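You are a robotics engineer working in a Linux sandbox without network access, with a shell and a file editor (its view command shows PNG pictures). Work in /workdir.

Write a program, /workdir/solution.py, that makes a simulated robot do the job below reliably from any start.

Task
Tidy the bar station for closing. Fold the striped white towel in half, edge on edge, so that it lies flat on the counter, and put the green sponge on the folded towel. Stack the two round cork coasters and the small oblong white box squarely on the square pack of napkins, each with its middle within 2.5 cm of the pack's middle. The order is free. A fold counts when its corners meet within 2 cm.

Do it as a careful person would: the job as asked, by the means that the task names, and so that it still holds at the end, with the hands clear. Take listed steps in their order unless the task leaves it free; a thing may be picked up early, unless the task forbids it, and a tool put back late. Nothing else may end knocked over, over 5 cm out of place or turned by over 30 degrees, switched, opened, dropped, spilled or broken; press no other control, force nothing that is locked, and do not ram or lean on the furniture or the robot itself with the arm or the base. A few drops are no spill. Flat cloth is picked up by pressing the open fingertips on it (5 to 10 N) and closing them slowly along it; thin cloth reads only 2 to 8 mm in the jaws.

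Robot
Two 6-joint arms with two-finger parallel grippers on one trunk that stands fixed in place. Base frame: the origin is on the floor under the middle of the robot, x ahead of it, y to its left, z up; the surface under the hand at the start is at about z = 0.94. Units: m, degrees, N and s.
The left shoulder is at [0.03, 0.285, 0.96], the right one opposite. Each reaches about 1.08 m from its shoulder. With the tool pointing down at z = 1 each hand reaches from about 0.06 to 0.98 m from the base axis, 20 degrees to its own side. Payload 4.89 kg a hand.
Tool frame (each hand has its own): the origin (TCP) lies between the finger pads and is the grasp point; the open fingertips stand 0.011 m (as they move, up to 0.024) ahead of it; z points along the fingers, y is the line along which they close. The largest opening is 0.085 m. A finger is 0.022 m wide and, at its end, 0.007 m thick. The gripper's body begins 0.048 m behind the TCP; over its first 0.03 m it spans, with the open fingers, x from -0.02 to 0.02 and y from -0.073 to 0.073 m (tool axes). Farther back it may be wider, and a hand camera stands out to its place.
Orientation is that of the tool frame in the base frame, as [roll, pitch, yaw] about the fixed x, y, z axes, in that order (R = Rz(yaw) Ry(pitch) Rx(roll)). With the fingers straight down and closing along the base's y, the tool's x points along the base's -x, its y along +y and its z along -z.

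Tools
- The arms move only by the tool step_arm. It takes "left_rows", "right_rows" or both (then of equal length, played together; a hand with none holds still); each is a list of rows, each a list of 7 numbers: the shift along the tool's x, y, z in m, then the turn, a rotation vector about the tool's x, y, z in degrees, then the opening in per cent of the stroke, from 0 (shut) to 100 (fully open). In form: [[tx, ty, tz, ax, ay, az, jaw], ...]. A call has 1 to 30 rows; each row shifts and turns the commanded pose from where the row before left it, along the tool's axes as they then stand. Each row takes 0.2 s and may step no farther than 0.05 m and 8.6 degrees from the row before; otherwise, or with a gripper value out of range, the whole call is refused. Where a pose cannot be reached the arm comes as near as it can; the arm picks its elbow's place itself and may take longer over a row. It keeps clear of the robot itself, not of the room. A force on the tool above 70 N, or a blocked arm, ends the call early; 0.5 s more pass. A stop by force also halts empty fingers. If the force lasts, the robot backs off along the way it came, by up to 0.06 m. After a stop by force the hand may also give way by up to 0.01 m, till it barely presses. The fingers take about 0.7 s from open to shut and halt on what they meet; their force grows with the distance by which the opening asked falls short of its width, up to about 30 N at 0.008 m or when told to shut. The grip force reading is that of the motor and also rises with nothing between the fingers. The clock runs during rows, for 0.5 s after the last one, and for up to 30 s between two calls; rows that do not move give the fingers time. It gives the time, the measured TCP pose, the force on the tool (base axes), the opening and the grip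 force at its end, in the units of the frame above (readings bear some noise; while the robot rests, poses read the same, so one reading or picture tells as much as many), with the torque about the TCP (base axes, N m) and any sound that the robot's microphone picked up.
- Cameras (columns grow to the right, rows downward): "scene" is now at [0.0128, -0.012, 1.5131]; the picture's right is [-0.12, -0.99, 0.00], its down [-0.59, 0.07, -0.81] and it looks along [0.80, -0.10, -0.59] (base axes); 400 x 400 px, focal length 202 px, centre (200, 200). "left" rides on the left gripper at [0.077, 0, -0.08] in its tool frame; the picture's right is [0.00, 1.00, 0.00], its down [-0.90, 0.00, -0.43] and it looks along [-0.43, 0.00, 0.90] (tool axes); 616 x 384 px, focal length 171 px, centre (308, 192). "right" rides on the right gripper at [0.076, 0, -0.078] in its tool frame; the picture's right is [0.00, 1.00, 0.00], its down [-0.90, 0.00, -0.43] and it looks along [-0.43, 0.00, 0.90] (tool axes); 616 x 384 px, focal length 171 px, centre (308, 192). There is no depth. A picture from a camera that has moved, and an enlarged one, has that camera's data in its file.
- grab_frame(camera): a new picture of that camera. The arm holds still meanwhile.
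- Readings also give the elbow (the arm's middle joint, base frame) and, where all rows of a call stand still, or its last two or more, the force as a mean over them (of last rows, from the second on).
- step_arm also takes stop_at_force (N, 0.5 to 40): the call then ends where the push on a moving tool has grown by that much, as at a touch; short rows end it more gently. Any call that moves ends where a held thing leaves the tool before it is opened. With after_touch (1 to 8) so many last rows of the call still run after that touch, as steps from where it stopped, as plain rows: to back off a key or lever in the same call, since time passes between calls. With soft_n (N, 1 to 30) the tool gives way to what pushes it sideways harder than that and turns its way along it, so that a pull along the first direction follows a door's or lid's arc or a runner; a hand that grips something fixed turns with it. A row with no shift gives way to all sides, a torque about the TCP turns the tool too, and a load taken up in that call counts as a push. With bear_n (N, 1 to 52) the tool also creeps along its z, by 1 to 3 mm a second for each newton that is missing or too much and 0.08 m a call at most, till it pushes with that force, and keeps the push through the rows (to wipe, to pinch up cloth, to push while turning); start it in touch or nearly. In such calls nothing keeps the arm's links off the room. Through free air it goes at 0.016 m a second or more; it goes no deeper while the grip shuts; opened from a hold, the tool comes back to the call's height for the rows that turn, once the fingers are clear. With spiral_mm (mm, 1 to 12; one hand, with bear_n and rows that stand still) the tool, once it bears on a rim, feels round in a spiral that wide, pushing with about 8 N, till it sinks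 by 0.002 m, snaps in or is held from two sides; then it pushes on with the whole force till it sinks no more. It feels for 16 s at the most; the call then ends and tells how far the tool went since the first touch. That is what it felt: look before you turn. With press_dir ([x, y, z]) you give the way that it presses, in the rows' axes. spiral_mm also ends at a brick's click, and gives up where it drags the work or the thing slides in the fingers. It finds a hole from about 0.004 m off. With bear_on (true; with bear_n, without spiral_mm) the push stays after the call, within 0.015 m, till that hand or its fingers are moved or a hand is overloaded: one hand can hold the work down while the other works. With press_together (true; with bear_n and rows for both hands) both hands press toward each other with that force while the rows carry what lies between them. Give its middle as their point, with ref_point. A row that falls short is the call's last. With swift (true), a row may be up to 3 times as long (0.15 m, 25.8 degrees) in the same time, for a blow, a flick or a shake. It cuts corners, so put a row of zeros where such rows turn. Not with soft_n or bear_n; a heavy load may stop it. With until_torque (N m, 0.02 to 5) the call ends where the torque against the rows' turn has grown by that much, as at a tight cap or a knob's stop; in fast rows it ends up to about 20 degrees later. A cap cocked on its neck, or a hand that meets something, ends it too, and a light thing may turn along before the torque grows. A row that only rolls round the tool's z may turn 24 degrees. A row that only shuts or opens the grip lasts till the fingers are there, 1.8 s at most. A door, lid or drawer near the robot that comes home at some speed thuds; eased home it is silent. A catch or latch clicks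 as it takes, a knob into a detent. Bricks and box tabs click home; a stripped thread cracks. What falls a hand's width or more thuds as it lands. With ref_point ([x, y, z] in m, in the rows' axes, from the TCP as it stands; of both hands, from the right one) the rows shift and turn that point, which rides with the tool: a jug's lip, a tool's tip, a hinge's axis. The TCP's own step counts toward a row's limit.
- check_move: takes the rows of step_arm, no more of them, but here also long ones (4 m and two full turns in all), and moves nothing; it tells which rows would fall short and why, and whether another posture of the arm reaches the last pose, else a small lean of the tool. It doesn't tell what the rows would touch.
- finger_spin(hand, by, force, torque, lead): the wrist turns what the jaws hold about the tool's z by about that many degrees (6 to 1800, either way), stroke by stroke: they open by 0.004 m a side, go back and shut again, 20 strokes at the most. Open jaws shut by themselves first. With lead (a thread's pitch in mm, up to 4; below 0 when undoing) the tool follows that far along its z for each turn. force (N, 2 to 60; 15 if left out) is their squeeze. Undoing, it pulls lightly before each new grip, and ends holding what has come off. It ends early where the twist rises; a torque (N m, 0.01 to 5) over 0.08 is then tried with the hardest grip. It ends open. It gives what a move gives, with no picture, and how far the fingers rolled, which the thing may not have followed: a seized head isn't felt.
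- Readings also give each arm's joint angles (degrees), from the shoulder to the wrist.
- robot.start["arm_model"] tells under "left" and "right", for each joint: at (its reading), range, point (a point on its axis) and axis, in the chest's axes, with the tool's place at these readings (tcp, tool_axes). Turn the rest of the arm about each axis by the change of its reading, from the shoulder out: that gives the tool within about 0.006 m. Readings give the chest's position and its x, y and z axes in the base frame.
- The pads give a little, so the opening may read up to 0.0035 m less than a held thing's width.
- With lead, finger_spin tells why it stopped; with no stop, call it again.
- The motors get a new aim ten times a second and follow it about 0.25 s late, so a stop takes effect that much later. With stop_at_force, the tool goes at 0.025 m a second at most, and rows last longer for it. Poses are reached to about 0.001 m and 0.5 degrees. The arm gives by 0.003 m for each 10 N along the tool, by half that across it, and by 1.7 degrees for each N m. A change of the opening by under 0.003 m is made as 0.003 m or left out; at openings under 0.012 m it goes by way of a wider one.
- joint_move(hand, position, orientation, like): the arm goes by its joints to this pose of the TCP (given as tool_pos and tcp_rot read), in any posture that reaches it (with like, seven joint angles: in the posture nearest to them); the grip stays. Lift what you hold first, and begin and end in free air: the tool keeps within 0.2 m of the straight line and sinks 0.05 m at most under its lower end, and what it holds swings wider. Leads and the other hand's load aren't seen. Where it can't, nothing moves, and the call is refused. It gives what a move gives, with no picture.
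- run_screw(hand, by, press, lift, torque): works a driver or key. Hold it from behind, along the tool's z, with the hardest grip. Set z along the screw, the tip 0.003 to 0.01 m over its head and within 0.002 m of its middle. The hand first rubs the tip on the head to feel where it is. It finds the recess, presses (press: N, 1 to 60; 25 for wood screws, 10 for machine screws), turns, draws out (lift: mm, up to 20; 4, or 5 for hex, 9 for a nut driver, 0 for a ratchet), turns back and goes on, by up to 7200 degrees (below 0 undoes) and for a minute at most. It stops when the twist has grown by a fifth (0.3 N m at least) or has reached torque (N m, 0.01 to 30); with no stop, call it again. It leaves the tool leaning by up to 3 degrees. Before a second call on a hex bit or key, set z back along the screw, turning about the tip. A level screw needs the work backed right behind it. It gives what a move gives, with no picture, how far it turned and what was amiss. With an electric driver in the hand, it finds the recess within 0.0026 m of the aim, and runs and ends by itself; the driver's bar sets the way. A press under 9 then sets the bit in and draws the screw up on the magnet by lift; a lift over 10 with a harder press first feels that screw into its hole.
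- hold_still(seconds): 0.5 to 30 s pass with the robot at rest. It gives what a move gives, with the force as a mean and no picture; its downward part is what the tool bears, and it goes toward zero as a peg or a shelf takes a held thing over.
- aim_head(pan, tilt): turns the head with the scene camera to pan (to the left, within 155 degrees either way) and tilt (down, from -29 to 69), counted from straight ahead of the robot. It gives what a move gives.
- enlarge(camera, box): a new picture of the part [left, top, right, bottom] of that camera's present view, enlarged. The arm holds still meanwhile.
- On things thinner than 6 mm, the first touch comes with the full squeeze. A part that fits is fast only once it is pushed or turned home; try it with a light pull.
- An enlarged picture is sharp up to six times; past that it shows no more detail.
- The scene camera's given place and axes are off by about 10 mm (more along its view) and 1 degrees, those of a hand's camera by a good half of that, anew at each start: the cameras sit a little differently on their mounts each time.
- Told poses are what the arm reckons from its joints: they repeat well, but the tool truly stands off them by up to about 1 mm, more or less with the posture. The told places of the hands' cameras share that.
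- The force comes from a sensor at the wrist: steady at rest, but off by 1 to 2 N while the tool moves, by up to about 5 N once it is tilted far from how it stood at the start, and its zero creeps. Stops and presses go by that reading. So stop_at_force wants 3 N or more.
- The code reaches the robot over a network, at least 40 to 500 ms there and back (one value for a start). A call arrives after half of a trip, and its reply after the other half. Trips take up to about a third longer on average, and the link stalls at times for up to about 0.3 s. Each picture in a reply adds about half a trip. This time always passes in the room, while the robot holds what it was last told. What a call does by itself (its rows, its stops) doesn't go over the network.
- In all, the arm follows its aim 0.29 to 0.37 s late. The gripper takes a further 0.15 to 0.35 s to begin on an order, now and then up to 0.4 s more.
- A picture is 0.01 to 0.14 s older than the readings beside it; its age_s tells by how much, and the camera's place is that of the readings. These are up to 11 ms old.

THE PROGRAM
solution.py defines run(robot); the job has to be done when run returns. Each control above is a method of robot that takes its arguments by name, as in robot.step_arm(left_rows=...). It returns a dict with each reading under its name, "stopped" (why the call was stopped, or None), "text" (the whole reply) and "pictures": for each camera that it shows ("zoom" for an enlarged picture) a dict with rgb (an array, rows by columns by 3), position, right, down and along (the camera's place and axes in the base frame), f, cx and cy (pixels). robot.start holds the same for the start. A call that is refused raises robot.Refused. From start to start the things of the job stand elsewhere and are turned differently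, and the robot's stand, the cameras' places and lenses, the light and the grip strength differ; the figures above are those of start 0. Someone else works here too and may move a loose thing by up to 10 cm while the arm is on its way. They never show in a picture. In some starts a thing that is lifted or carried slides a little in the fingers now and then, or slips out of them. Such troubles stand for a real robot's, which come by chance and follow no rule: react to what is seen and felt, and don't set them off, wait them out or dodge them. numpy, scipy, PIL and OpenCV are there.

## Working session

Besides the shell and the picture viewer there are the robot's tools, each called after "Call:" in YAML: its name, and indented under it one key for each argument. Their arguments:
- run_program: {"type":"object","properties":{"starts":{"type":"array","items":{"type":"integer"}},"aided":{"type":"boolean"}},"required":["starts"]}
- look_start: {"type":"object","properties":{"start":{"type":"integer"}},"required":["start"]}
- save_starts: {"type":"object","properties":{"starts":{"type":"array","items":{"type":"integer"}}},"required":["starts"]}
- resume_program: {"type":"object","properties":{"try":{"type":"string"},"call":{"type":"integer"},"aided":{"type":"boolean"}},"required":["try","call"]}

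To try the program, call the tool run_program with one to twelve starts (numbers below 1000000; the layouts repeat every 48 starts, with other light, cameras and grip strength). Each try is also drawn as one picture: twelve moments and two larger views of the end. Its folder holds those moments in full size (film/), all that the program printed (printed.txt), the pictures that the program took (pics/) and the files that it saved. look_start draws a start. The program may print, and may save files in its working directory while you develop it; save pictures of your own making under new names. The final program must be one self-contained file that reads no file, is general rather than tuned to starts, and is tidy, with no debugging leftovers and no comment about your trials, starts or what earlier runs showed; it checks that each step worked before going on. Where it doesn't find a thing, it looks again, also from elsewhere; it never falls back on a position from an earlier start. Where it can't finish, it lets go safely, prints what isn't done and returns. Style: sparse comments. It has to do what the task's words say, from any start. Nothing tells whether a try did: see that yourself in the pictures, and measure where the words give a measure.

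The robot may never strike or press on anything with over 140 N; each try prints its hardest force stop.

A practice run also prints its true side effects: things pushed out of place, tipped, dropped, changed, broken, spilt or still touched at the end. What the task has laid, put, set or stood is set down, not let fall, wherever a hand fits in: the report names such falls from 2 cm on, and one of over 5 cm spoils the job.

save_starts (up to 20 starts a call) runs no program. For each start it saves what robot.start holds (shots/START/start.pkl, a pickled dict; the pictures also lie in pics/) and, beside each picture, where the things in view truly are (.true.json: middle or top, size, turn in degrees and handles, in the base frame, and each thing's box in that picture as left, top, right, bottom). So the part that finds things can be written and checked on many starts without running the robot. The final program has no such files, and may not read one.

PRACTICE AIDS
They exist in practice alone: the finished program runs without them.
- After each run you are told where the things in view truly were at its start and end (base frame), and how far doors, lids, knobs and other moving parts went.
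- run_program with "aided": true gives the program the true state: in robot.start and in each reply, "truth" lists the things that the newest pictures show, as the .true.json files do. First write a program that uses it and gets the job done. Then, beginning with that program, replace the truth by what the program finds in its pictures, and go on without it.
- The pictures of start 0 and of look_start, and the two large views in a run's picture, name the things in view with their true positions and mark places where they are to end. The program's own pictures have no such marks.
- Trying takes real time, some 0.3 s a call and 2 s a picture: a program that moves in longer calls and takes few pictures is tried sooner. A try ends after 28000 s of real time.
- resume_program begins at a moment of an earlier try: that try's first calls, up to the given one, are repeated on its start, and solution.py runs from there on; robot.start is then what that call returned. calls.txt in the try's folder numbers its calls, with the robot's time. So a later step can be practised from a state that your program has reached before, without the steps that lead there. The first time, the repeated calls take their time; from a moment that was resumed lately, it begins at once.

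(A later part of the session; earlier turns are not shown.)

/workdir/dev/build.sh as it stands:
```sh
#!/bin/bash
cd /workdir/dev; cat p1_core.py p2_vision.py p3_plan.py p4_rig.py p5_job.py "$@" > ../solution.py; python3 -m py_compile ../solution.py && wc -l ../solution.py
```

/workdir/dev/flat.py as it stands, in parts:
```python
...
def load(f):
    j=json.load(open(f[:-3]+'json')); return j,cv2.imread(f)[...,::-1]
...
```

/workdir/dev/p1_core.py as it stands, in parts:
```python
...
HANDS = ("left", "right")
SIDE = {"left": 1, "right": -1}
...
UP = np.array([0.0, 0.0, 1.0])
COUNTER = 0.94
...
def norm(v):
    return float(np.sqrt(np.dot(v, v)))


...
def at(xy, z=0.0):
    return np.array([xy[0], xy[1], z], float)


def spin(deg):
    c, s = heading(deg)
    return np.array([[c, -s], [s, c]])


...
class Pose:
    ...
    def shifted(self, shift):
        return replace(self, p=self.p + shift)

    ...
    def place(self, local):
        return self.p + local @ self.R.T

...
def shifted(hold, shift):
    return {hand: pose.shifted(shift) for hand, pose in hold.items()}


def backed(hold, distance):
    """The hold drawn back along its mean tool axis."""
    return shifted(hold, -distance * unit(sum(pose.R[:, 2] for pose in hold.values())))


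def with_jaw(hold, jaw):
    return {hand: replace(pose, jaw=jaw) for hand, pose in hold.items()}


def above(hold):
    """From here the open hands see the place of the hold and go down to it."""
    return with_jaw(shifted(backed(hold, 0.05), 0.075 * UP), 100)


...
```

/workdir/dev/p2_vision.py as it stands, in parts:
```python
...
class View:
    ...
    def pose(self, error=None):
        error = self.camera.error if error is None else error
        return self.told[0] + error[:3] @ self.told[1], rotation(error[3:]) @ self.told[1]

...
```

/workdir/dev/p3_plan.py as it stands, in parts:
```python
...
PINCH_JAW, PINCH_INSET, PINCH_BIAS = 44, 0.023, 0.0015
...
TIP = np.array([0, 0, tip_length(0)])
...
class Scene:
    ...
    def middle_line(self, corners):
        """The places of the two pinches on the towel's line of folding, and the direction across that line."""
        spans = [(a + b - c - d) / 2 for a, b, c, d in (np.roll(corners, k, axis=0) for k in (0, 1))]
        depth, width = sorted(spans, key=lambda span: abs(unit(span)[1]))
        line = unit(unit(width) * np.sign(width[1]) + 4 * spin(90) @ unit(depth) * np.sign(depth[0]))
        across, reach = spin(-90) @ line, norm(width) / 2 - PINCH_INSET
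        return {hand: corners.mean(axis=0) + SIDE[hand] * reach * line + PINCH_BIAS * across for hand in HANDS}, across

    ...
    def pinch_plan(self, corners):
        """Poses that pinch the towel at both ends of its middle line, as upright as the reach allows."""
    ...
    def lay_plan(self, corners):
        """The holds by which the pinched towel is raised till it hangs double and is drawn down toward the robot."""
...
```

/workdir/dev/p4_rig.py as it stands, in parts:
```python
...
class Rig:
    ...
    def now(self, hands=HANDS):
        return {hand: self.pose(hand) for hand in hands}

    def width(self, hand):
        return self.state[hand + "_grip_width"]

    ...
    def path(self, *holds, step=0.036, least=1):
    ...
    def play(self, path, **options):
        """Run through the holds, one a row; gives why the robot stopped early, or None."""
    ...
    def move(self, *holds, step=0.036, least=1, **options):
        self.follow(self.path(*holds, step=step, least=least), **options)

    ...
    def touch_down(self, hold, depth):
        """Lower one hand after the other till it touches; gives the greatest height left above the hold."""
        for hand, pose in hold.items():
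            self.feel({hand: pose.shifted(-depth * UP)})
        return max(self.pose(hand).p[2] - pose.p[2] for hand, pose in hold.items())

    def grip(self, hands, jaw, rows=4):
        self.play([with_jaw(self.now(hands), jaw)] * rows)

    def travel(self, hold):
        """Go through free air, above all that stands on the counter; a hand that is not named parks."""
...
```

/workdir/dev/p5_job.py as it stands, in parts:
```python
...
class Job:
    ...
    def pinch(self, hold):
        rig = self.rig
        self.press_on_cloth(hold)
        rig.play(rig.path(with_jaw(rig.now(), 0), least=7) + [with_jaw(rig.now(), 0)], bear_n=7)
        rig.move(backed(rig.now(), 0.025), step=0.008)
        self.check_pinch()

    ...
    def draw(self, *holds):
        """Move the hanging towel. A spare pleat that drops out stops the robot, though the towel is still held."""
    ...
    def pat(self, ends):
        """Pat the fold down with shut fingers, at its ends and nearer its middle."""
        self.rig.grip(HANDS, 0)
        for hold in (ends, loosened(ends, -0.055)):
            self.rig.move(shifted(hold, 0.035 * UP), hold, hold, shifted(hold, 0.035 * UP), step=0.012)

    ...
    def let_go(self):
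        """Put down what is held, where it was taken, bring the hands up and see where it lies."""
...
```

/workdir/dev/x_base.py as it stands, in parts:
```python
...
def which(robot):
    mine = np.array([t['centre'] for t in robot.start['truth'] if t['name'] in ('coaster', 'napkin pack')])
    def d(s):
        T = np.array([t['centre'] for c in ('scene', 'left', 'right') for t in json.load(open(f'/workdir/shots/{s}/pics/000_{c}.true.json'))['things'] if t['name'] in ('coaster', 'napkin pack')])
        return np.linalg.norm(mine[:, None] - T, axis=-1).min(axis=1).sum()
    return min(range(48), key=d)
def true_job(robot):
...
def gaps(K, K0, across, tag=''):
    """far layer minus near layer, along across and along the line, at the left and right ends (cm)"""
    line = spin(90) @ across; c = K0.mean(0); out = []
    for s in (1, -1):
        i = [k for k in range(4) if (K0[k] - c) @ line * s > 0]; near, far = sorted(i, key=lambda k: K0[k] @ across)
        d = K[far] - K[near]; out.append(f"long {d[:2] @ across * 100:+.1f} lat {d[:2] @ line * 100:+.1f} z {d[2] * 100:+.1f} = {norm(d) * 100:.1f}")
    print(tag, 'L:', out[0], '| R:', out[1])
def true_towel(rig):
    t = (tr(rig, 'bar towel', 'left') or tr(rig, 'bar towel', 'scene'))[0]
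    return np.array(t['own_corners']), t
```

```bash
cd /workdir/dev; cat > x8.py <<'E'
def rel(rig, K, K0, across):
    """corners relative to the fingertips: per hand (near, far) as (along, inward, z above counter) in cm"""
    line = spin(90) @ across; c = K0.mean(0); out = []
    for h in HANDS:
        tip = rig.pose(h).place(TIP)
        i = sorted([k for k in range(4) if (K0[k] - c) @ line * SIDE[h] > 0], key=lambda k: K0[k] @ across)
        out.append(h[0] + ' ' + ' '.join(f"({(K[k]-tip)[:2] @ across*100:+.1f},{-SIDE[h]*(K[k]-tip)[:2] @ line*100:+.1f},{(K[k][2]-COUNTER)*100:.1f}|{norm(K[k]-tip)*100:.1f})" for k in i) + f" w{rig.width(h)*1000:.1f}")
    return ' '.join(out)
def run(robot):
    global LAY
    s = which(robot); H = (0.145, 0.16, 0.175)[s % 3]
    LAY = ((0, H), (0.005, 0.135 + (H > 0.15) * 0.01), (0.08, 0.105), (0.13, 0.06), (0.165, 0.012))
    job = true_job(robot); rig = job.rig; K0 = job.corners
    hold = job.scene.pinch_plan(K0); way = job.scene.lay_plan(K0); across = job.scene.middle_line(K0)[1]
    f = open('trace.txt', 'w')
    def rep(tag, pic=True):
        o = rig.robot.grab_frame(camera='left') if pic else rig.state
        t = [t for t in o['truth'] if t['name'] == 'bar towel']
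        if t: print(H, tag, rel(rig, np.array(t[0]['own_corners']), K0, across), file=f, flush=True)
    rig.travel(above(hold)); rep('hover'); job.pinch(hold); rep('pinched', False); rep('pinched'); robot.grab_frame(camera='right')
    job.draw(way[0]); rep('top', False); rep('top'); robot.enlarge(camera='scene', box=[60, 100, 260, 300])
    job.draw(way[1], way[2]); rep('mid')
    job.draw(*way[3:]); rep('down')
    rig.grip(HANDS, 30); rig.move(backed(rig.now(), 0.045), step=0.015); job.pat(shifted(way[-1], -0.007 * UP)); rig.move(backed(rig.now(), 0.08))
    K, t = true_towel(rig); gaps(K, K0, across, f"{H} top {t['top_z']}"); print(t, file=f)
E
./build.sh x_base.py x8.py
```

```text
1556 ../solution.py
```

Call:
run_program:
  starts: [51,49,50,52,53,54]
  aided: true

```text
start 51: the program ran to its end; ended at 45 s after 24 calls; force stops 0; side effects: none; picture: runs/035_start51/film.png
truly, at the start (base frame, m): bar towel middle [0.544, 0.131, 0.941], its own corners [[0.69, -0.027, 0.941], [0.692, 0.275, 0.941], [0.408, 0.283, 0.941], [0.406, -0.018, 0.943]], 100% lying open; mixing counter top [0.76, -0.7, 0.94], turned 90.0 degrees; coaster middle [0.594, -0.196, 0.943], turned -92.0 degrees; napkin pack middle [0.731, -0.099, 0.96], turned 138.0 degrees; coaster middle [0.542, -0.389, 0.943], turned 117.0 degrees; cocktail pick box middle [1.012, -0.031, 0.955], turned 90.0 degrees; sponge middle [0.78, 0.108, 0.956]; rinser plate middle [0.695, -0.388, 0.963], slid to -0.0 (shut 0.0, open 0.006); ice block middle [0.64, -0.608, 1.01], turned 85.0 degrees
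truly, at the end (base frame, m): bar towel middle [0.506, 0.13, 0.942], its own corners [[0.572, -0.028, 0.943], [0.582, 0.274, 0.943], [0.581, 0.275, 0.941], [0.564, -0.026, 0.941]], 51% lying open; coaster middle [0.594, -0.196, 0.943], turned -92.0 degrees; napkin pack middle [0.731, -0.099, 0.96], turned 138.0 degrees; coaster middle [0.542, -0.389, 0.943], turned 117.0 degrees; cocktail pick box middle [1.012, -0.031, 0.955], turned 90.0 degrees; sponge middle [0.78, 0.108, 0.956]
truly, parts that move: rinser plate slides from 0 (shut) to 6 (open) mm: -0 at the start, -0 to -0 on the way, -0 at the end
0.145 top 0.956 L: long +0.1 lat -0.1 z +0.2 = 0.2 | R: long +0.8 lat -0.2 z +0.2 = 0.8

start 49: the program ran to its end; ended at 51 s after 24 calls; force stops 0; side effects: none; picture: runs/035_start49/film.png
truly, at the start (base frame, m): bar towel middle [0.594, 0.232, 0.941], its own corners [[0.739, 0.074, 0.941], [0.742, 0.375, 0.941], [0.458, 0.383, 0.941], [0.456, 0.082, 0.943]], 100% lying open; coaster middle [0.489, -0.07, 0.943], turned 16.0 degrees; napkin pack middle [0.867, -0.147, 0.96], turned 131.0 degrees; coaster middle [0.568, -0.216, 0.943], turned -56.0 degrees; cocktail pick box middle [0.833, 0.128, 0.955], turned 90.0 degrees; sponge middle [0.952, 0.298, 0.956]; rinser plate middle [0.745, -0.288, 0.963], slid to -0.0 (shut 0.0, open 0.006)
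truly, at the end (base frame, m): bar towel middle [0.556, 0.228, 0.942], its own corners [[0.629, 0.072, 0.942], [0.63, 0.374, 0.943], [0.62, 0.377, 0.941], [0.617, 0.076, 0.941]], 51% lying open; coaster middle [0.489, -0.07, 0.943], turned 16.0 degrees; napkin pack middle [0.867, -0.147, 0.96], turned 131.0 degrees; coaster middle [0.568, -0.216, 0.943], turned -56.0 degrees; cocktail pick box middle [0.833, 0.128, 0.955], turned 90.0 degrees; sponge middle [0.952, 0.298, 0.956]
truly, parts that move: rinser plate slides from 0 (shut) to 6 (open) mm: -0 at the start, -0 to -0 on the way, -0 at the end
0.16 top 0.952 L: long +1.0 lat -0.3 z +0.2 = 1.1 | R: long +1.2 lat -0.4 z +0.1 = 1.3

start 50: the program ran to its end; ended at 49 s after 24 calls; force stops 0; side effects: none; picture: runs/035_start50/film.png
truly, at the start (base frame, m): bar towel middle [0.544, 0.231, 0.941], its own corners [[0.69, 0.073, 0.941], [0.692, 0.375, 0.941], [0.408, 0.383, 0.941], [0.406, 0.082, 0.943]], 100% lying open; mixing counter top [0.76, -0.6, 0.94], turned 90.0 degrees; coaster middle [0.462, 0.007, 0.943], turned 69.0 degrees; napkin pack middle [0.92, 0.036, 0.96], turned 97.0 degrees; coaster middle [0.531, -0.155, 0.943], turned 85.0 degrees; cocktail pick box middle [0.807, 0.155, 0.955], turned 90.0 degrees; sponge middle [0.949, 0.305, 0.956]; rinser plate middle [0.695, -0.288, 0.963], slid to -0.0 (shut 0.0, open 0.006); ice block middle [0.64, -0.508, 1.01], turned 85.0 degrees; small shaker tin middle [0.775, -0.525, 1.183], turned 90.0 degrees
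truly, at the end (base frame, m): bar towel middle [0.512, 0.232, 0.942], its own corners [[0.577, 0.076, 0.943], [0.581, 0.377, 0.943], [0.59, 0.379, 0.941], [0.578, 0.078, 0.941]], 54% lying open; coaster middle [0.462, 0.007, 0.943], turned 69.0 degrees; napkin pack middle [0.92, 0.036, 0.96], turned 97.0 degrees; coaster middle [0.531, -0.155, 0.943], turned 85.0 degrees; cocktail pick box middle [0.807, 0.155, 0.955], turned 90.0 degrees; sponge middle [0.949, 0.305, 0.956]
truly, parts that move: rinser plate slides from 0 (shut) to 6 (open) mm: -0 at the start, -0 to -0 on the way, -0 at the end
0.175 top 0.949 L: long -0.9 lat -0.2 z +0.2 = 0.9 | R: long -0.1 lat -0.2 z +0.2 = 0.3

start 52: the program ran to its end; ended at 58 s after 24 calls; force stops 0; side effects: none; picture: runs/035_start52/film.png
truly, at the start (base frame, m): bar towel middle [0.544, 0.182, 0.941], its own corners [[0.69, 0.024, 0.941], [0.692, 0.325, 0.941], [0.408, 0.333, 0.941], [0.406, 0.032, 0.943]], 100% lying open; mixing counter top [0.76, -0.65, 0.94], turned 90.0 degrees; coaster middle [0.576, -0.159, 0.943], turned 167.0 degrees; napkin pack middle [0.906, -0.043, 0.96], turned 166.0 degrees; coaster middle [0.527, -0.321, 0.943], turned -154.0 degrees; cocktail pick box middle [0.782, 0.014, 0.955], turned 90.0 degrees; sponge middle [0.89, 0.263, 0.956]; rinser plate middle [0.695, -0.338, 0.963], slid to -0.0 (shut 0.0, open 0.006)
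truly, at the end (base frame, m): bar towel middle [0.508, 0.181, 0.942], its own corners [[0.573, 0.022, 0.942], [0.579, 0.324, 0.943], [0.578, 0.332, 0.941], [0.575, 0.031, 0.941]], 54% lying open; coaster middle [0.576, -0.159, 0.943], turned 167.0 degrees; napkin pack middle [0.906, -0.043, 0.96], turned 166.0 degrees; coaster middle [0.527, -0.321, 0.943], turned -154.0 degrees; cocktail pick box middle [0.782, 0.014, 0.955], turned 90.0 degrees; sponge middle [0.89, 0.263, 0.956]
truly, parts that move: rinser plate slides from 0 (shut) to 6 (open) mm: -0 at the start, -0 to -0 on the way, -0 at the end
0.16 top 0.955 L: long +0.1 lat -0.8 z +0.2 = 0.8 | R: long -0.2 lat -0.9 z +0.1 = 0.9

start 53: the program ran to its end; ended at 54 s after 24 calls; force stops 0; side effects: none; picture: runs/035_start53/film.png
truly, at the start (base frame, m): bar towel middle [0.544, 0.231, 0.941], its own corners [[0.69, 0.073, 0.941], [0.692, 0.375, 0.941], [0.408, 0.383, 0.941], [0.406, 0.082, 0.943]], 100% lying open; coaster middle [0.442, -0.037, 0.943], turned 159.0 degrees; napkin pack middle [0.738, -0.127, 0.96], turned -166.0 degrees; coaster middle [0.542, -0.199, 0.943], turned 67.0 degrees; cocktail pick box middle [1.021, -0.06, 0.955], turned 90.0 degrees; sponge middle [0.99, 0.157, 0.956]; rinser plate middle [0.695, -0.288, 0.963], slid to -0.0 (shut 0.0, open 0.006); ice block middle [0.64, -0.508, 1.01], turned 85.0 degrees; small shaker tin middle [0.775, -0.525, 1.183], turned 90.0 degrees; shaker tin middle [0.775, -0.525, 1.05], turned 90.0 degrees; cutting board middle [0.579, -0.584, 0.96], turned 92.0 degrees
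truly, at the end (base frame, m): bar towel middle [0.513, 0.231, 0.942], its own corners [[0.578, 0.075, 0.943], [0.582, 0.377, 0.943], [0.59, 0.378, 0.941], [0.578, 0.076, 0.941]], 54% lying open; coaster middle [0.442, -0.037, 0.943], turned 159.0 degrees; napkin pack middle [0.738, -0.127, 0.96], turned -166.0 degrees; coaster middle [0.542, -0.199, 0.943], turned 67.0 degrees; cocktail pick box middle [1.021, -0.06, 0.955], turned 90.0 degrees; sponge middle [0.99, 0.157, 0.956]
truly, parts that move: rinser plate slides from 0 (shut) to 6 (open) mm: -0 at the start, -0 to -0 on the way, -0 at the end
0.175 top 0.952 L: long -0.8 lat -0.1 z +0.2 = 0.8 | R: long +0.0 lat -0.1 z +0.2 = 0.2

start 54: the program ran to its end; ended at 43 s after 24 calls; force stops 0; side effects: none; picture: runs/035_start54/film.png
truly, at the start (base frame, m): bar towel middle [0.594, 0.231, 0.941], its own corners [[0.74, 0.073, 0.941], [0.742, 0.375, 0.941], [0.458, 0.383, 0.941], [0.456, 0.082, 0.943]], 100% lying open; coaster middle [0.506, -0.147, 0.943], turned 108.0 degrees; napkin pack middle [0.864, 0.106, 0.96], turned -106.0 degrees; coaster middle [0.598, -0.309, 0.943], turned 142.0 degrees; cocktail pick box middle [0.975, 0.006, 0.955], turned 90.0 degrees; sponge middle [0.933, 0.3, 0.956]
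truly, at the end (base frame, m): bar towel middle [0.559, 0.235, 0.942], its own corners [[0.627, 0.077, 0.942], [0.629, 0.379, 0.943], [0.625, 0.388, 0.941], [0.629, 0.086, 0.941]], 53% lying open; coaster middle [0.506, -0.147, 0.943], turned 108.0 degrees; napkin pack middle [0.864, 0.106, 0.96], turned -106.0 degrees; coaster middle [0.598, -0.309, 0.943], turned 142.0 degrees; cocktail pick box middle [0.975, 0.006, 0.955], turned 90.0 degrees; sponge middle [0.933, 0.3, 0.956]
truly, parts that move: rinser plate slides from 0 (shut) to 6 (open) mm: -0 at the start, -0 to -0 on the way, -0 at the end
0.145 top 0.952 L: long +0.4 lat -0.9 z +0.2 = 1.0 | R: long -0.2 lat -0.9 z +0.1 = 0.9
```

```bash
cd /workdir; for s in 51 54 49 52 50 53; do echo == $s; grep -v "^{" runs/035_start$s/trace.txt | uniq; done; grep "^{" runs/035_start51/trace.txt; ls runs/035_start51/pics | tr '\n' ' '; python3 - <<'E'
import cv2,glob,numpy as np
rows=[]
for s in (51,49,50):
    F=sorted(glob.glob(f'/workdir/runs/035_start{s}/pics/0[0-9][0-9]_*.png')); F=[f for f in F if '/000_' not in f]
    z=[f for f in F if 'zoom' in f][0]; ims=[cv2.imread(f) for f in (F[1],F[3],z)]
    rows.append(np.hstack([cv2.resize(i,(int(i.shape[1]*300/i.shape[0]),300)) for i in ims]))
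cv2.imwrite('/workdir/m1.png',np.vstack(rows))
E
```

```text
== 51
0.145 hover l (-14.6,-2.3,0.1|19.2) (+13.8,-2.2,0.1|18.6) w85.1 r (-14.1,-2.2,0.3|18.7) (+14.3,-2.4,0.1|19.1) w85.1
0.145 pinched l (-13.2,-1.9,0.1|13.5) (+11.9,-2.1,0.1|12.3) w7.3 r (-11.4,-2.8,0.3|11.9) (+12.1,-2.6,0.1|12.5) w3.5
0.145 top l (-1.5,-1.8,1.5|13.4) (-0.4,-1.9,2.3|12.5) w6.8 r (-0.4,-2.4,2.6|12.3) (+0.0,-2.6,2.3|12.7) w3.5
0.145 top l (-1.4,-1.8,1.5|13.4) (-0.1,-2.0,2.3|12.5) w6.8 r (-0.3,-2.4,2.6|12.3) (+0.2,-2.6,2.3|12.7) w3.5
0.145 mid l (+4.3,-2.1,0.1|11.5) (+5.1,-1.9,0.1|11.8) w6.8 r (+3.5,-2.6,0.1|11.5) (+4.3,-2.7,0.1|11.8) w3.5
0.145 down l (+12.2,-2.1,0.1|12.5) (+12.4,-2.0,0.3|12.6) w6.8 r (+11.3,-2.4,0.1|11.7) (+12.2,-2.6,0.3|12.5) w3.5
== 54
0.145 hover l (-14.7,-2.4,0.1|19.3) (+13.8,-2.3,0.1|18.6) w85.2 r (-14.0,-2.2,0.3|18.7) (+14.4,-2.4,0.1|19.1) w85.2
0.145 pinched l (-12.2,-3.0,0.1|12.7) (+11.7,-2.3,0.1|12.2) w2.4 r (-12.8,-1.7,0.3|13.0) (+12.2,-2.5,0.1|12.6) w7.9
0.145 top l (-1.5,-3.0,2.4|12.6) (-1.0,-2.1,2.6|12.2) w2.4 r (-2.7,-1.3,1.6|13.4) (-0.8,-2.4,2.0|12.9) w7.9
0.145 top l (-0.8,-3.0,2.4|12.5) (-0.4,-2.1,2.5|12.2) w2.4 r (-2.1,-1.4,1.5|13.4) (-0.1,-2.4,2.0|12.9) w7.9
0.145 mid l (+3.4,-3.1,0.1|11.4) (+4.0,-2.3,0.1|11.4) w2.4 r (+4.8,-1.4,0.1|11.6) (+4.7,-2.2,0.2|11.6) w7.9
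0.145 down l (+11.5,-3.2,0.1|12.0) (+12.0,-2.4,0.3|12.3) w2.4 r (+12.8,-1.5,0.1|12.9) (+12.6,-2.4,0.2|12.9) w7.9
== 49
0.16 hover l (-14.7,-2.3,0.1|19.3) (+13.8,-2.2,0.1|18.6) w85.1 r (-14.1,-2.2,0.3|18.6) (+14.2,-2.3,0.1|18.9) w85.1
0.16 pinched l (-12.1,-2.4,0.1|12.5) (+11.8,-2.2,0.1|12.2) w3.3 r (-11.1,-2.3,0.3|11.6) (+12.2,-2.6,0.1|12.6) w2.4
0.16 top l (-1.4,-2.5,3.7|12.7) (-0.4,-1.9,3.7|12.5) w3.3 r (-0.2,-1.8,4.2|12.0) (+0.5,-2.7,3.6|12.7) w2.4
0.16 top l (-1.4,-2.4,3.7|12.7) (+0.2,-1.9,3.7|12.5) w3.3 r (-0.2,-1.8,4.2|12.0) (+0.5,-2.7,3.6|12.7) w2.4
0.16 mid l (+2.9,-2.5,0.1|11.2) (+3.7,-2.1,0.1|11.4) w3.3 r (+3.5,-2.1,0.1|11.3) (+4.7,-2.5,0.1|11.8) w2.4
0.16 down l (+11.3,-2.4,0.1|11.6) (+12.2,-2.1,0.3|12.4) w3.3 r (+11.4,-2.1,0.1|11.7) (+12.5,-2.5,0.2|12.8) w2.4
== 52
0.16 hover l (-14.6,-2.4,0.1|19.3) (+13.8,-2.3,0.1|18.6) w85.0 r (-14.1,-2.2,0.3|18.7) (+14.4,-2.4,0.1|19.0) w85.0
0.16 pinched l (-12.1,-2.6,0.1|12.6) (+11.7,-2.0,0.1|12.1) w2.3 r (-11.9,-2.0,0.3|12.2) (+11.8,-2.6,0.1|12.3) w2.3
0.16 top l (+0.5,-2.8,3.5|13.0) (+1.0,-2.0,3.9|12.5) w2.3 r (-0.4,-1.8,3.3|13.0) (+0.2,-2.7,3.9|12.6) w2.3
0.16 top l (+0.1,-2.7,3.5|13.0) (+0.9,-2.0,3.9|12.5) w2.3 r (-0.5,-1.8,3.3|13.0) (+0.1,-2.7,3.9|12.6) w2.3
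0.16 mid l (+4.6,-2.7,0.1|11.8) (+4.8,-1.9,0.2|11.6) w2.3 r (+4.4,-1.9,0.1|11.6) (+4.3,-2.7,0.2|11.7) w2.3
0.16 down l (+12.0,-2.8,0.1|12.4) (+12.1,-1.9,0.3|12.3) w2.3 r (+12.2,-1.8,0.1|12.4) (+12.0,-2.6,0.2|12.4) w2.3
== 50
0.175 hover l (-14.6,-2.3,0.1|19.2) (+13.8,-2.2,0.1|18.6) w85.2 r (-14.0,-2.3,0.3|18.6) (+14.4,-2.4,0.1|19.0) w85.2
0.175 pinched l (-13.0,-2.3,0.1|13.4) (+11.9,-2.1,0.1|12.3) w8.0 r (-12.5,-2.3,0.3|12.9) (+12.1,-2.5,0.1|12.5) w7.6
0.175 pinched l (-13.0,-2.4,0.1|13.4) (+11.9,-2.1,0.1|12.3) w8.0 r (-12.5,-2.3,0.3|12.9) (+12.1,-2.5,0.1|12.5) w7.6
0.175 top l (-0.1,-2.4,4.0|13.9) (+1.5,-2.0,5.4|12.5) w8.0 r (-0.7,-2.2,4.5|13.3) (-0.1,-2.4,5.0|12.8) w7.6
0.175 top l (-0.3,-2.4,4.0|13.9) (+1.5,-2.0,5.4|12.5) w8.0 r (-1.1,-2.1,4.5|13.3) (-0.5,-2.5,5.0|12.8) w7.6
0.175 mid l (+5.3,-2.4,0.1|12.0) (+4.7,-2.1,0.3|11.5) w8.0 r (+4.6,-2.2,0.1|11.7) (+4.5,-2.5,0.2|11.6) w7.6
0.175 down l (+13.0,-2.4,0.1|13.3) (+12.2,-2.2,0.3|12.5) w8.0 r (+12.6,-2.2,0.1|12.9) (+12.5,-2.4,0.3|12.8) w7.6
== 53
0.175 hover l (-14.6,-2.3,0.1|19.3) (+13.8,-2.3,0.1|18.6) w85.3 r (-14.1,-2.2,0.3|18.7) (+14.3,-2.4,0.1|19.0) w85.3
0.175 pinched l (-13.0,-2.3,0.1|13.4) (+12.0,-2.2,0.1|12.4) w6.0 r (-12.4,-2.3,0.3|12.8) (+12.1,-2.5,0.1|12.5) w6.5
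0.175 top l (+0.5,-2.5,4.6|13.2) (+0.6,-2.2,5.2|12.6) w6.0 r (-0.1,-2.0,4.6|13.2) (+0.5,-2.3,4.9|12.9) w6.7
0.175 mid l (+5.3,-2.3,0.1|11.9) (+4.6,-2.1,0.3|11.4) w6.0 r (+4.7,-2.3,0.1|11.7) (+4.8,-2.3,0.3|11.6) w6.7
0.175 down l (+13.1,-2.4,0.1|13.3) (+12.3,-2.3,0.3|12.5) w6.0 r (+12.7,-2.2,0.1|12.9) (+12.6,-2.4,0.3|12.8) w6.7
{'name': 'bar towel', 'centre': [0.506, 0.13, 0.942], 'corners': [[0.434, -0.013, 0.944], [0.572, -0.028, 0.943], [0.581, 0.275, 0.941], [0.449, 0.285, 0.942]], 'top_z': 0.956, 'own_corners': [[0.572, -0.028, 0.943], [0.582, 0.274, 0.943], [0.581, 0.275, 0.941], [0.564, -0.026, 0.941]], 'lies_open': 0.51}
000_left.json 000_left.png 000_right.json 000_right.png 000_scene.json 000_scene.png 002_left.json 002_left.png 012_left.json 012_left.png 013_right.json 013_right.png 015_left.json 015_left.png 016_zoom.json 016_zoom.png 019_left.json 019_left.png 022_left.json 022_left.png 031_left.json 031_left.png 
```

View /workdir/m1.png

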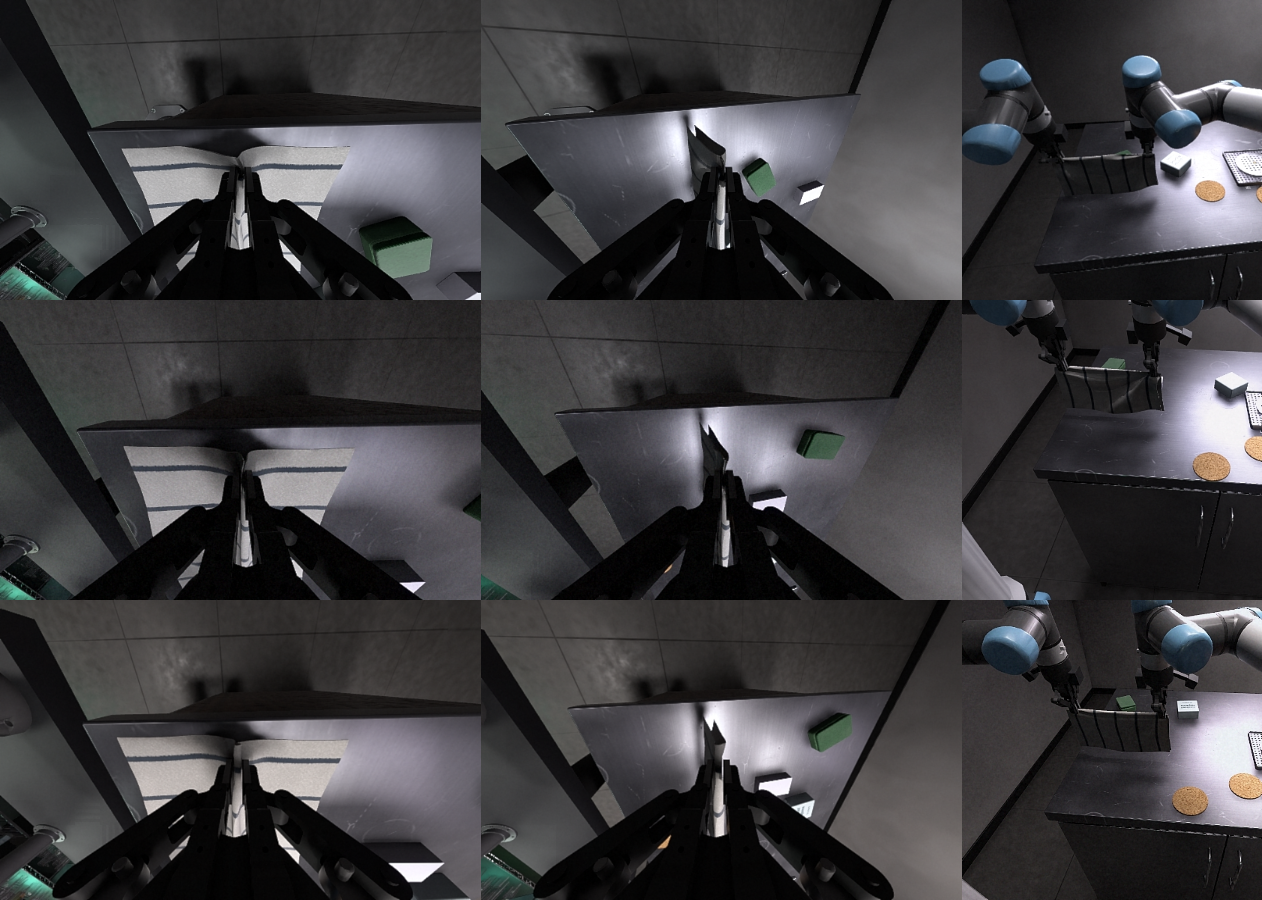

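```bash
cd /workdir/dev; cat > x9.py <<'E'
VARS = [(30, 7, 7), (37, 7, 7), (44, 7, 7), (52, 7, 7), (62, 7, 9), (44, 10, 7), (44, 5, 7), (37, 10, 7)]
def run(robot):
    global PINCH_JAW, PINCH_BIAS
    s = which(robot); rng = np.random.default_rng(int(time.time() * 1000) % 100000)
    job = true_job(robot); rig = job.rig; K0 = job.corners; out = []
    def corners():
        t = [t for t in rig.state['truth'] if t['name'] == 'bar towel'][0]
        return np.array(t['own_corners']), t['top_z']
    rig.travel(above(job.scene.pinch_plan(K0))); rig.robot.grab_frame(camera='left'); rig.grip(HANDS, 100, 1)
    for k in range(10):
        PINCH_JAW, force, rows = v = VARS[(k + s) % len(VARS)]; PINCH_BIAS = 0
        K, top = corners(); across = job.scene.middle_line(K[:, :2])[1]
        hold = {h: p.shifted(at(across * rng.uniform(-0.004, 0.005))) for h, p in job.scene.pinch_plan(K[:, :2]).items()}
        try:
            rig.move(backed(hold, 0.03), shifted(hold, 0.012 * UP), step=0.02); rig.touch_down(hold, 0.004)
            rig.play([rig.now()] * 3, bear_n=force); down = rig.now(); K1 = corners()[0]
            rig.play(rig.path(with_jaw(rig.now(), 0), least=rows) + [with_jaw(rig.now(), 0)], bear_n=force); shut = rig.now(); K2 = corners()[0]; w2 = [rig.width(h) for h in HANDS]
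            stop = rig.play(rig.path(backed(rig.now(), 0.025), step=0.008) + [backed(rig.now(), 0.025)])
            out.append(dict(v=v, k=k, K0=K, top=top, K1=K1, K2=K2, K3=corners()[0], w2=w2, w3=[rig.width(h) for h in HANDS], stop=stop, across=across,
                            down={h: p.place(TIP) for h, p in down.items()}, up={h: rig.pose(h).place(TIP) for h in HANDS}))
            pickle.dump(out, open('samples.pkl', 'wb'))
            rig.move(shifted(shut, 0.004 * UP), step=0.008); rig.play([rig.now()] * 3, bear_n=6)
            rig.play(rig.path(with_jaw(rig.now(), 80), least=8), bear_n=6)
            rig.move(shifted(rig.now(), 0.03 * UP))
        except Trouble as t:
            print(k, t); job.let_go()
E
./build.sh x_base.py x9.py
```

```text
1557 ../solution.py
```

Call:
run_program:
  starts: [49,50,51,52,53,54,55,56]
  aided: true

```text
start 49: the program ran to its end; ended at 298 s after 103 calls; force stops 0; side effects: none; picture: runs/036_start49/film.png
truly, at the start (base frame, m): bar towel middle [0.594, 0.232, 0.941], its own corners [[0.739, 0.074, 0.941], [0.742, 0.375, 0.941], [0.458, 0.383, 0.941], [0.456, 0.082, 0.943]], 100% lying open; coaster middle [0.489, -0.07, 0.943], turned 16.0 degrees; napkin pack middle [0.867, -0.147, 0.96], turned 131.0 degrees; coaster middle [0.568, -0.216, 0.943], turned -56.0 degrees; cocktail pick box middle [0.833, 0.128, 0.955], turned 90.0 degrees; sponge middle [0.952, 0.298, 0.956]; rinser plate middle [0.745, -0.288, 0.963], slid to -0.0 (shut 0.0, open 0.006)
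truly, at the end (base frame, m): bar towel middle [0.516, 0.25, 0.934], its own corners [[0.567, 0.056, 0.941], [0.696, 0.33, 0.941], [0.438, 0.432, 0.924], [0.437, 0.153, 0.84]], 78% lying open; coaster middle [0.489, -0.07, 0.943], turned 16.0 degrees; napkin pack middle [0.867, -0.147, 0.96], turned 131.0 degrees; coaster middle [0.568, -0.216, 0.943], turned -56.0 degrees; cocktail pick box middle [0.833, 0.128, 0.955], turned 90.0 degrees; sponge middle [0.952, 0.298, 0.956]
truly, parts that move: rinser plate slides from 0 (shut) to 6 (open) mm: -0 at the start, -0 to -0 on the way, -0 at the end

start 50: the program ran to its end; ended at 275 s after 103 calls; force stops 0; side effects: none; picture: runs/036_start50/film.png
truly, at the start (base frame, m): bar towel middle [0.544, 0.231, 0.941], its own corners [[0.69, 0.073, 0.941], [0.692, 0.375, 0.941], [0.408, 0.383, 0.941], [0.406, 0.082, 0.943]], 100% lying open; mixing counter top [0.76, -0.6, 0.94], turned 90.0 degrees; coaster middle [0.462, 0.007, 0.943], turned 69.0 degrees; napkin pack middle [0.92, 0.036, 0.96], turned 97.0 degrees; coaster middle [0.531, -0.155, 0.943], turned 85.0 degrees; cocktail pick box middle [0.807, 0.155, 0.955], turned 90.0 degrees; sponge middle [0.949, 0.305, 0.956]; rinser plate middle [0.695, -0.288, 0.963], slid to -0.0 (shut 0.0, open 0.006); ice block middle [0.64, -0.508, 1.01], turned 85.0 degrees; small shaker tin middle [0.775, -0.525, 1.183], turned 90.0 degrees
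truly, at the end (base frame, m): bar towel middle [0.526, 0.232, 0.941], its own corners [[0.644, 0.056, 0.941], [0.689, 0.354, 0.941], [0.415, 0.401, 0.941], [0.373, 0.103, 0.934]], 100% lying open; coaster middle [0.462, 0.007, 0.943], turned 69.0 degrees; napkin pack middle [0.92, 0.036, 0.96], turned 97.0 degrees; coaster middle [0.531, -0.155, 0.943], turned 85.0 degrees; cocktail pick box middle [0.807, 0.155, 0.955], turned 90.0 degrees; sponge middle [0.949, 0.305, 0.956]; rinser plate middle [0.695, -0.288, 0.963], slid to -0.0 (shut 0.0, open 0.006)
truly, parts that move: rinser plate slides from 0 (shut) to 6 (open) mm: -0 at the start, -0 to -0 on the way, -0 at the end

start 51: the program ran to its end; ended at 266 s after 103 calls; force stops 0; side effects: none; picture: runs/036_start51/film.png
truly, at the start (base frame, m): bar towel middle [0.544, 0.131, 0.941], its own corners [[0.69, -0.027, 0.941], [0.692, 0.275, 0.941], [0.408, 0.283, 0.941], [0.406, -0.018, 0.943]], 100% lying open; mixing counter top [0.76, -0.7, 0.94], turned 90.0 degrees; coaster middle [0.594, -0.196, 0.943], turned -92.0 degrees; napkin pack middle [0.731, -0.099, 0.96], turned 138.0 degrees; coaster middle [0.542, -0.389, 0.943], turned 117.0 degrees; cocktail pick box middle [1.012, -0.031, 0.955], turned 90.0 degrees; sponge middle [0.78, 0.108, 0.956]; rinser plate middle [0.695, -0.388, 0.963], slid to -0.0 (shut 0.0, open 0.006); ice block middle [0.64, -0.608, 1.01], turned 85.0 degrees
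truly, at the end (base frame, m): bar towel middle [0.523, 0.132, 0.942], its own corners [[0.635, -0.043, 0.941], [0.677, 0.256, 0.941], [0.416, 0.299, 0.941], [0.377, 0.0, 0.939]], 95% lying open; coaster middle [0.594, -0.196, 0.943], turned -92.0 degrees; napkin pack middle [0.731, -0.099, 0.96], turned 138.0 degrees; coaster middle [0.542, -0.389, 0.943], turned 117.0 degrees; cocktail pick box middle [1.012, -0.031, 0.955], turned 90.0 degrees; sponge middle [0.78, 0.108, 0.956]; rinser plate middle [0.695, -0.388, 0.963], slid to -0.0 (shut 0.0, open 0.006)
truly, parts that move: rinser plate slides from 0 (shut) to 6 (open) mm: -0 at the start, -0 to -0 on the way, -0 at the end

start 52: the program ran to its end; ended at 305 s after 103 calls; force stops 0; side effects: none; picture: runs/036_start52/film.png
truly, at the start (base frame, m): bar towel middle [0.544, 0.182, 0.941], its own corners [[0.69, 0.024, 0.941], [0.692, 0.325, 0.941], [0.408, 0.333, 0.941], [0.406, 0.032, 0.943]], 100% lying open; mixing counter top [0.76, -0.65, 0.94], turned 90.0 degrees; coaster middle [0.576, -0.159, 0.943], turned 167.0 degrees; napkin pack middle [0.906, -0.043, 0.96], turned 166.0 degrees; coaster middle [0.527, -0.321, 0.943], turned -154.0 degrees; cocktail pick box middle [0.782, 0.014, 0.955], turned 90.0 degrees; sponge middle [0.89, 0.263, 0.956]; rinser plate middle [0.695, -0.338, 0.963], slid to -0.0 (shut 0.0, open 0.006)
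truly, at the end (base frame, m): bar towel middle [0.529, 0.185, 0.941], its own corners [[0.602, -0.014, 0.941], [0.717, 0.265, 0.941], [0.464, 0.375, 0.935], [0.365, 0.099, 0.906]], 100% lying open; coaster middle [0.576, -0.159, 0.943], turned 167.0 degrees; coaster middle [0.527, -0.321, 0.943], turned -154.0 degrees; cocktail pick box middle [0.782, 0.014, 0.955], turned 90.0 degrees; sponge middle [0.89, 0.263, 0.956]
truly, parts that move: rinser plate slides from 0 (shut) to 6 (open) mm: -0 at the start, -0 to -0 on the way, -0 at the end

start 53: the program ran to its end; ended at 329 s after 103 calls; force stops 0; side effects: none; picture: runs/036_start53/film.png
truly, at the start (base frame, m): bar towel middle [0.544, 0.231, 0.941], its own corners [[0.69, 0.073, 0.941], [0.692, 0.375, 0.941], [0.408, 0.383, 0.941], [0.406, 0.082, 0.943]], 100% lying open; coaster middle [0.442, -0.037, 0.943], turned 159.0 degrees; napkin pack middle [0.738, -0.127, 0.96], turned -166.0 degrees; coaster middle [0.542, -0.199, 0.943], turned 67.0 degrees; cocktail pick box middle [1.021, -0.06, 0.955], turned 90.0 degrees; sponge middle [0.99, 0.157, 0.956]; rinser plate middle [0.695, -0.288, 0.963], slid to -0.0 (shut 0.0, open 0.006); ice block middle [0.64, -0.508, 1.01], turned 85.0 degrees; small shaker tin middle [0.775, -0.525, 1.183], turned 90.0 degrees; shaker tin middle [0.775, -0.525, 1.05], turned 90.0 degrees; cutting board middle [0.579, -0.584, 0.96], turned 92.0 degrees
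truly, at the end (base frame, m): bar towel middle [0.492, 0.243, 0.938], its own corners [[0.576, 0.049, 0.941], [0.671, 0.336, 0.941], [0.408, 0.426, 0.929], [0.382, 0.144, 0.867]], 91% lying open; coaster middle [0.442, -0.037, 0.943], turned 159.0 degrees; napkin pack middle [0.738, -0.127, 0.96], turned -166.0 degrees; coaster middle [0.542, -0.199, 0.943], turned 67.0 degrees; cocktail pick box middle [1.021, -0.06, 0.955], turned 90.0 degrees; sponge middle [0.99, 0.157, 0.956]
truly, parts that move: rinser plate slides from 0 (shut) to 6 (open) mm: -0 at the start, -0 to -0 on the way, -0 at the end

start 54: the program ran to its end; ended at 248 s after 103 calls; force stops 0; side effects: none; picture: runs/036_start54/film.png
truly, at the start (base frame, m): bar towel middle [0.594, 0.231, 0.941], its own corners [[0.74, 0.073, 0.941], [0.742, 0.375, 0.941], [0.458, 0.383, 0.941], [0.456, 0.082, 0.943]], 100% lying open; coaster middle [0.506, -0.147, 0.943], turned 108.0 degrees; napkin pack middle [0.864, 0.106, 0.96], turned -106.0 degrees; coaster middle [0.598, -0.309, 0.943], turned 142.0 degrees; cocktail pick box middle [0.975, 0.006, 0.955], turned 90.0 degrees; sponge middle [0.933, 0.3, 0.956]
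truly, at the end (base frame, m): bar towel middle [0.575, 0.238, 0.94], its own corners [[0.631, 0.033, 0.941], [0.769, 0.302, 0.941], [0.521, 0.429, 0.927], [0.42, 0.163, 0.894]], 99% lying open; coaster middle [0.506, -0.147, 0.943], turned 108.0 degrees; napkin pack middle [0.864, 0.106, 0.96], turned -106.0 degrees; coaster middle [0.598, -0.309, 0.943], turned 142.0 degrees; sponge middle [0.933, 0.3, 0.956]
truly, parts that move: rinser plate slides from 0 (shut) to 6 (open) mm: -0 at the start, -0 to -0 on the way, -0 at the end

start 55: the program ran to its end; ended at 342 s after 103 calls; force stops 0; side effects: none; picture: runs/036_start55/film.png
truly, at the start (base frame, m): bar towel middle [0.544, 0.181, 0.941], its own corners [[0.69, 0.023, 0.941], [0.692, 0.325, 0.941], [0.408, 0.333, 0.941], [0.406, 0.032, 0.943]], 100% lying open; mixing counter top [0.76, -0.65, 0.94], turned 90.0 degrees; coaster middle [0.451, -0.095, 0.943], turned -73.0 degrees; napkin pack middle [0.605, -0.051, 0.96], turned 14.0 degrees; coaster middle [0.493, -0.275, 0.943], turned 129.0 degrees; cocktail pick box middle [0.921, -0.164, 0.955], turned 90.0 degrees; sponge middle [1.0, 0.097, 0.956]; rinser plate middle [0.695, -0.338, 0.963], slid to -0.0 (shut 0.0, open 0.006); ice block middle [0.64, -0.558, 1.01], turned 85.0 degrees
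truly, at the end (base frame, m): bar towel middle [0.501, 0.193, 0.939], its own corners [[0.556, -0.01, 0.941], [0.691, 0.261, 0.941], [0.44, 0.378, 0.92], [0.382, 0.111, 0.871]], 92% lying open; coaster middle [0.451, -0.095, 0.943], turned -73.0 degrees; napkin pack middle [0.605, -0.051, 0.96], turned 14.0 degrees; coaster middle [0.493, -0.275, 0.943], turned 129.0 degrees; sponge middle [1.0, 0.097, 0.956]
truly, parts that move: rinser plate slides from 0 (shut) to 6 (open) mm: -0 at the start, -0 to -0 on the way, -0 at the end

start 56: the program ran to its end; ended at 264 s after 103 calls; force stops 0; side effects: none; picture: runs/036_start56/film.png
truly, at the start (base frame, m): bar towel middle [0.544, 0.231, 0.941], its own corners [[0.69, 0.073, 0.941], [0.692, 0.375, 0.941], [0.408, 0.383, 0.941], [0.406, 0.082, 0.943]], 100% lying open; coaster middle [0.451, -0.182, 0.943], turned 4.0 degrees; napkin pack middle [0.513, -0.023, 0.96], turned 25.0 degrees; coaster middle [0.505, -0.319, 0.943], turned -36.0 degrees; cocktail pick box middle [0.937, 0.033, 0.955], turned 90.0 degrees; sponge middle [0.865, 0.231, 0.956]; rinser plate middle [0.695, -0.288, 0.963], slid to -0.0 (shut 0.0, open 0.006); ice block middle [0.64, -0.508, 1.01], turned 85.0 degrees; small shaker tin middle [0.775, -0.525, 1.183], turned 90.0 degrees; shaker tin middle [0.775, -0.525, 1.05], turned 90.0 degrees; cutting board middle [0.579, -0.584, 0.96], turned 92.0 degrees
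truly, at the end (base frame, m): bar towel middle [0.523, 0.234, 0.94], its own corners [[0.581, 0.03, 0.941], [0.717, 0.3, 0.941], [0.469, 0.427, 0.932], [0.37, 0.16, 0.892]], 98% lying open; coaster middle [0.451, -0.182, 0.943], turned 4.0 degrees; napkin pack middle [0.513, -0.023, 0.96], turned 25.0 degrees; coaster middle [0.505, -0.319, 0.943], turned -36.0 degrees; cocktail pick box middle [0.937, 0.033, 0.955], turned 90.0 degrees; sponge middle [0.865, 0.231, 0.956]
truly, parts that move: rinser plate slides from 0 (shut) to 6 (open) mm: -0 at the start, -0 to -0 on the way, -0 at the end
```

```bash
cd /workdir; cat > dev/ana9.py <<'E'
import pickle,glob,sys,numpy as np,collections
np.set_printoptions(precision=1,suppress=True,linewidth=200,sign=' ')
R=collections.defaultdict(list)
for f in sorted(glob.glob(f'/workdir/runs/{sys.argv[1]}_*/samples.pkl')):
    for s in pickle.load(open(f,'rb')):
        if s['K0'][:,2].min()<0.9395: continue
        ac=s['across']; line=np.array([-ac[1],ac[0]]); K0=s['K0'][:,:2]; c=K0.mean(0)
        for h,sg in (('left',1),('right',-1)):
            n,fa=sorted([k for k in range(4) if (K0[k]-c)@line*sg>0],key=lambda k:K0[k]@ac)
            d=lambda K,p:(-(K[n,:2]-p[:2])@ac*1e3,(K[fa,:2]-p[:2])@ac*1e3)
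            a=d(s['K1'],s['down'][h]); b=d(s['K2'],s['down'][h]); e=d(s['K3'],s['up'][h]); i=int(sg<0)
            R[s['v']].append([sg,s['k'],sum(a),a[1]-a[0],a[0]-b[0],a[1]-b[1],a[0]-e[0],a[1]-e[1],e[1]-e[0],s['w2'][i]*1e3,s['w3'][i]*1e3,bool(s['stop'])])
for v,r in sorted(R.items()):
    r=np.array(sorted(r,key=lambda x:x[3])); x=r[:,8]; res=x-r[:,3]
    print(v,len(r),'final diff mean %.1f sd %.1f | minus offset: mean %.1f sd %.1f | lost %d stops %d'%(x.mean(),x.std(),res.mean(),res.std(),(r[:,10]<0.8).sum(),r[:,11].sum()))
    print('   offs',r[:,3].round().astype(int)); print('   diff',x.round().astype(int)); print('   near',r[:,6].round().astype(int)); print('   far ',r[:,7].round().astype(int)); print('   w   ',r[:,10].round().astype(int))
E
python3 dev/ana9.py 036
```

```text
(30, 7, 7) 10 final diff mean 0.0 sd 8.5 | minus offset: mean -0.2 sd 4.4 | lost 0 stops 0
   offs [-17 -15  -4  -1   0   2   6   8  11  11]
   diff [-11 -19  -3  -3   6   7   7   4   7   5]
   near [ 20  11  11  13  19  19  17  14  12  11]
   far  [ 15  15   9  16  13  14  16  18  16  17]
   w    [ 2  2  7  2  2  2  2  3  2  2]
(37, 7, 7) 10 final diff mean -1.8 sd 7.5 | minus offset: mean 2.2 sd 6.0 | lost 0 stops 0
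   offs [-15 -14 -14 -11  -4  -3  -2   3   7  13]
   diff [-19  -1  -3  -9  -4  -2   5   5   6   5]
   near [ 16  18  18  20  20  22  22  20  18  15]
   far  [ 20   6   7  18  20  22  15  19  19  22]
   w    [ 3  2  2  2  2  2  3  2  3  2]
(37, 10, 7) 12 final diff mean -1.9 sd 7.2 | minus offset: mean 0.0 sd 5.9 | lost 0 stops 0
   offs [-17 -15 -12  -7  -2  -1  -1   2   3   6   8  11]
   diff [-12 -11  -8  -3  -2   4 -13  10   3   3   3   4]
   near [ 19  21  19  21  19  18   6  21  16  18  13  16]
   far  [ 14  17  15  17  20  12  19  12  16  21  18  24]
   w    [ 2  2  8  3  4  7  2  2  7  2  2  3]
(44, 5, 7) 10 final diff mean 2.8 sd 7.4 | minus offset: mean 1.0 sd 5.1 | lost 0 stops 0
   offs [-6 -6  0  1  1  1  2  5  6 13]
   diff [-2 -6 -4 -4 -4  5 14  4 11 13]
   near [ 24  22  19  20  22  23  24  19  23  19]
   far  [ 20  23  23  24  27  19  12  21  19  19]
   w    [ 2  2  2  2  2  3  2  2  4  8]
(44, 7, 7) 6 final diff mean -0.5 sd 10.8 | minus offset: mean -2.3 sd 3.7 | lost 0 stops 0
   offs [-13  -9  -5  12  12  13]
   diff [-19  -9  -2   8  13   6]
   near [ 18  23  24  18  18  18]
   far  [ 25  22  22  23  18  25]
   w    [ 2  2  3  4  8  3]
(44, 10, 7) 10 final diff mean -2.2 sd 5.9 | minus offset: mean 1.3 sd 3.2 | lost 0 stops 0
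   offs [-13 -11  -9  -7  -7  -2   2   2   3   8]
   diff [-14 -10  -3  -2  -2  -5   3   3   4   4]
   near [ 19  23  24  21  25  14  23  18  19  20]
   far  [ 20  23  17  16  21  17  22  18  18  24]
   w    [ 3  3  2  2  2  8  2  2  3  3]
(52, 7, 7) 8 final diff mean -1.8 sd 7.2 | minus offset: mean -0.4 sd 4.7 | lost 0 stops 0
   offs [-11  -6  -5  -5  -1   2   7   8]
   diff [-12 -11 -10   2   7   2   4   4]
   near [ 27  22  23  20  28  26  21  23]
   far  [ 27  28  28  13  20  25  24  27]
   w    [ 3  3  2  8  2  3  2  3]
(62, 7, 9) 8 final diff mean -2.0 sd 11.2 | minus offset: mean 0.2 sd 5.7 | lost 0 stops 0
   offs [-14 -11  -6  -5  -2   4   5  13]
   diff [ -9 -22  -3 -10  -3  12   6  13]
   near [ 30  21  30  23  30  31  32  33]
   far  [ 24  32  27  28  30  23  31  32]
   w    [ 7  3  2  8  2  2  2  3]
```

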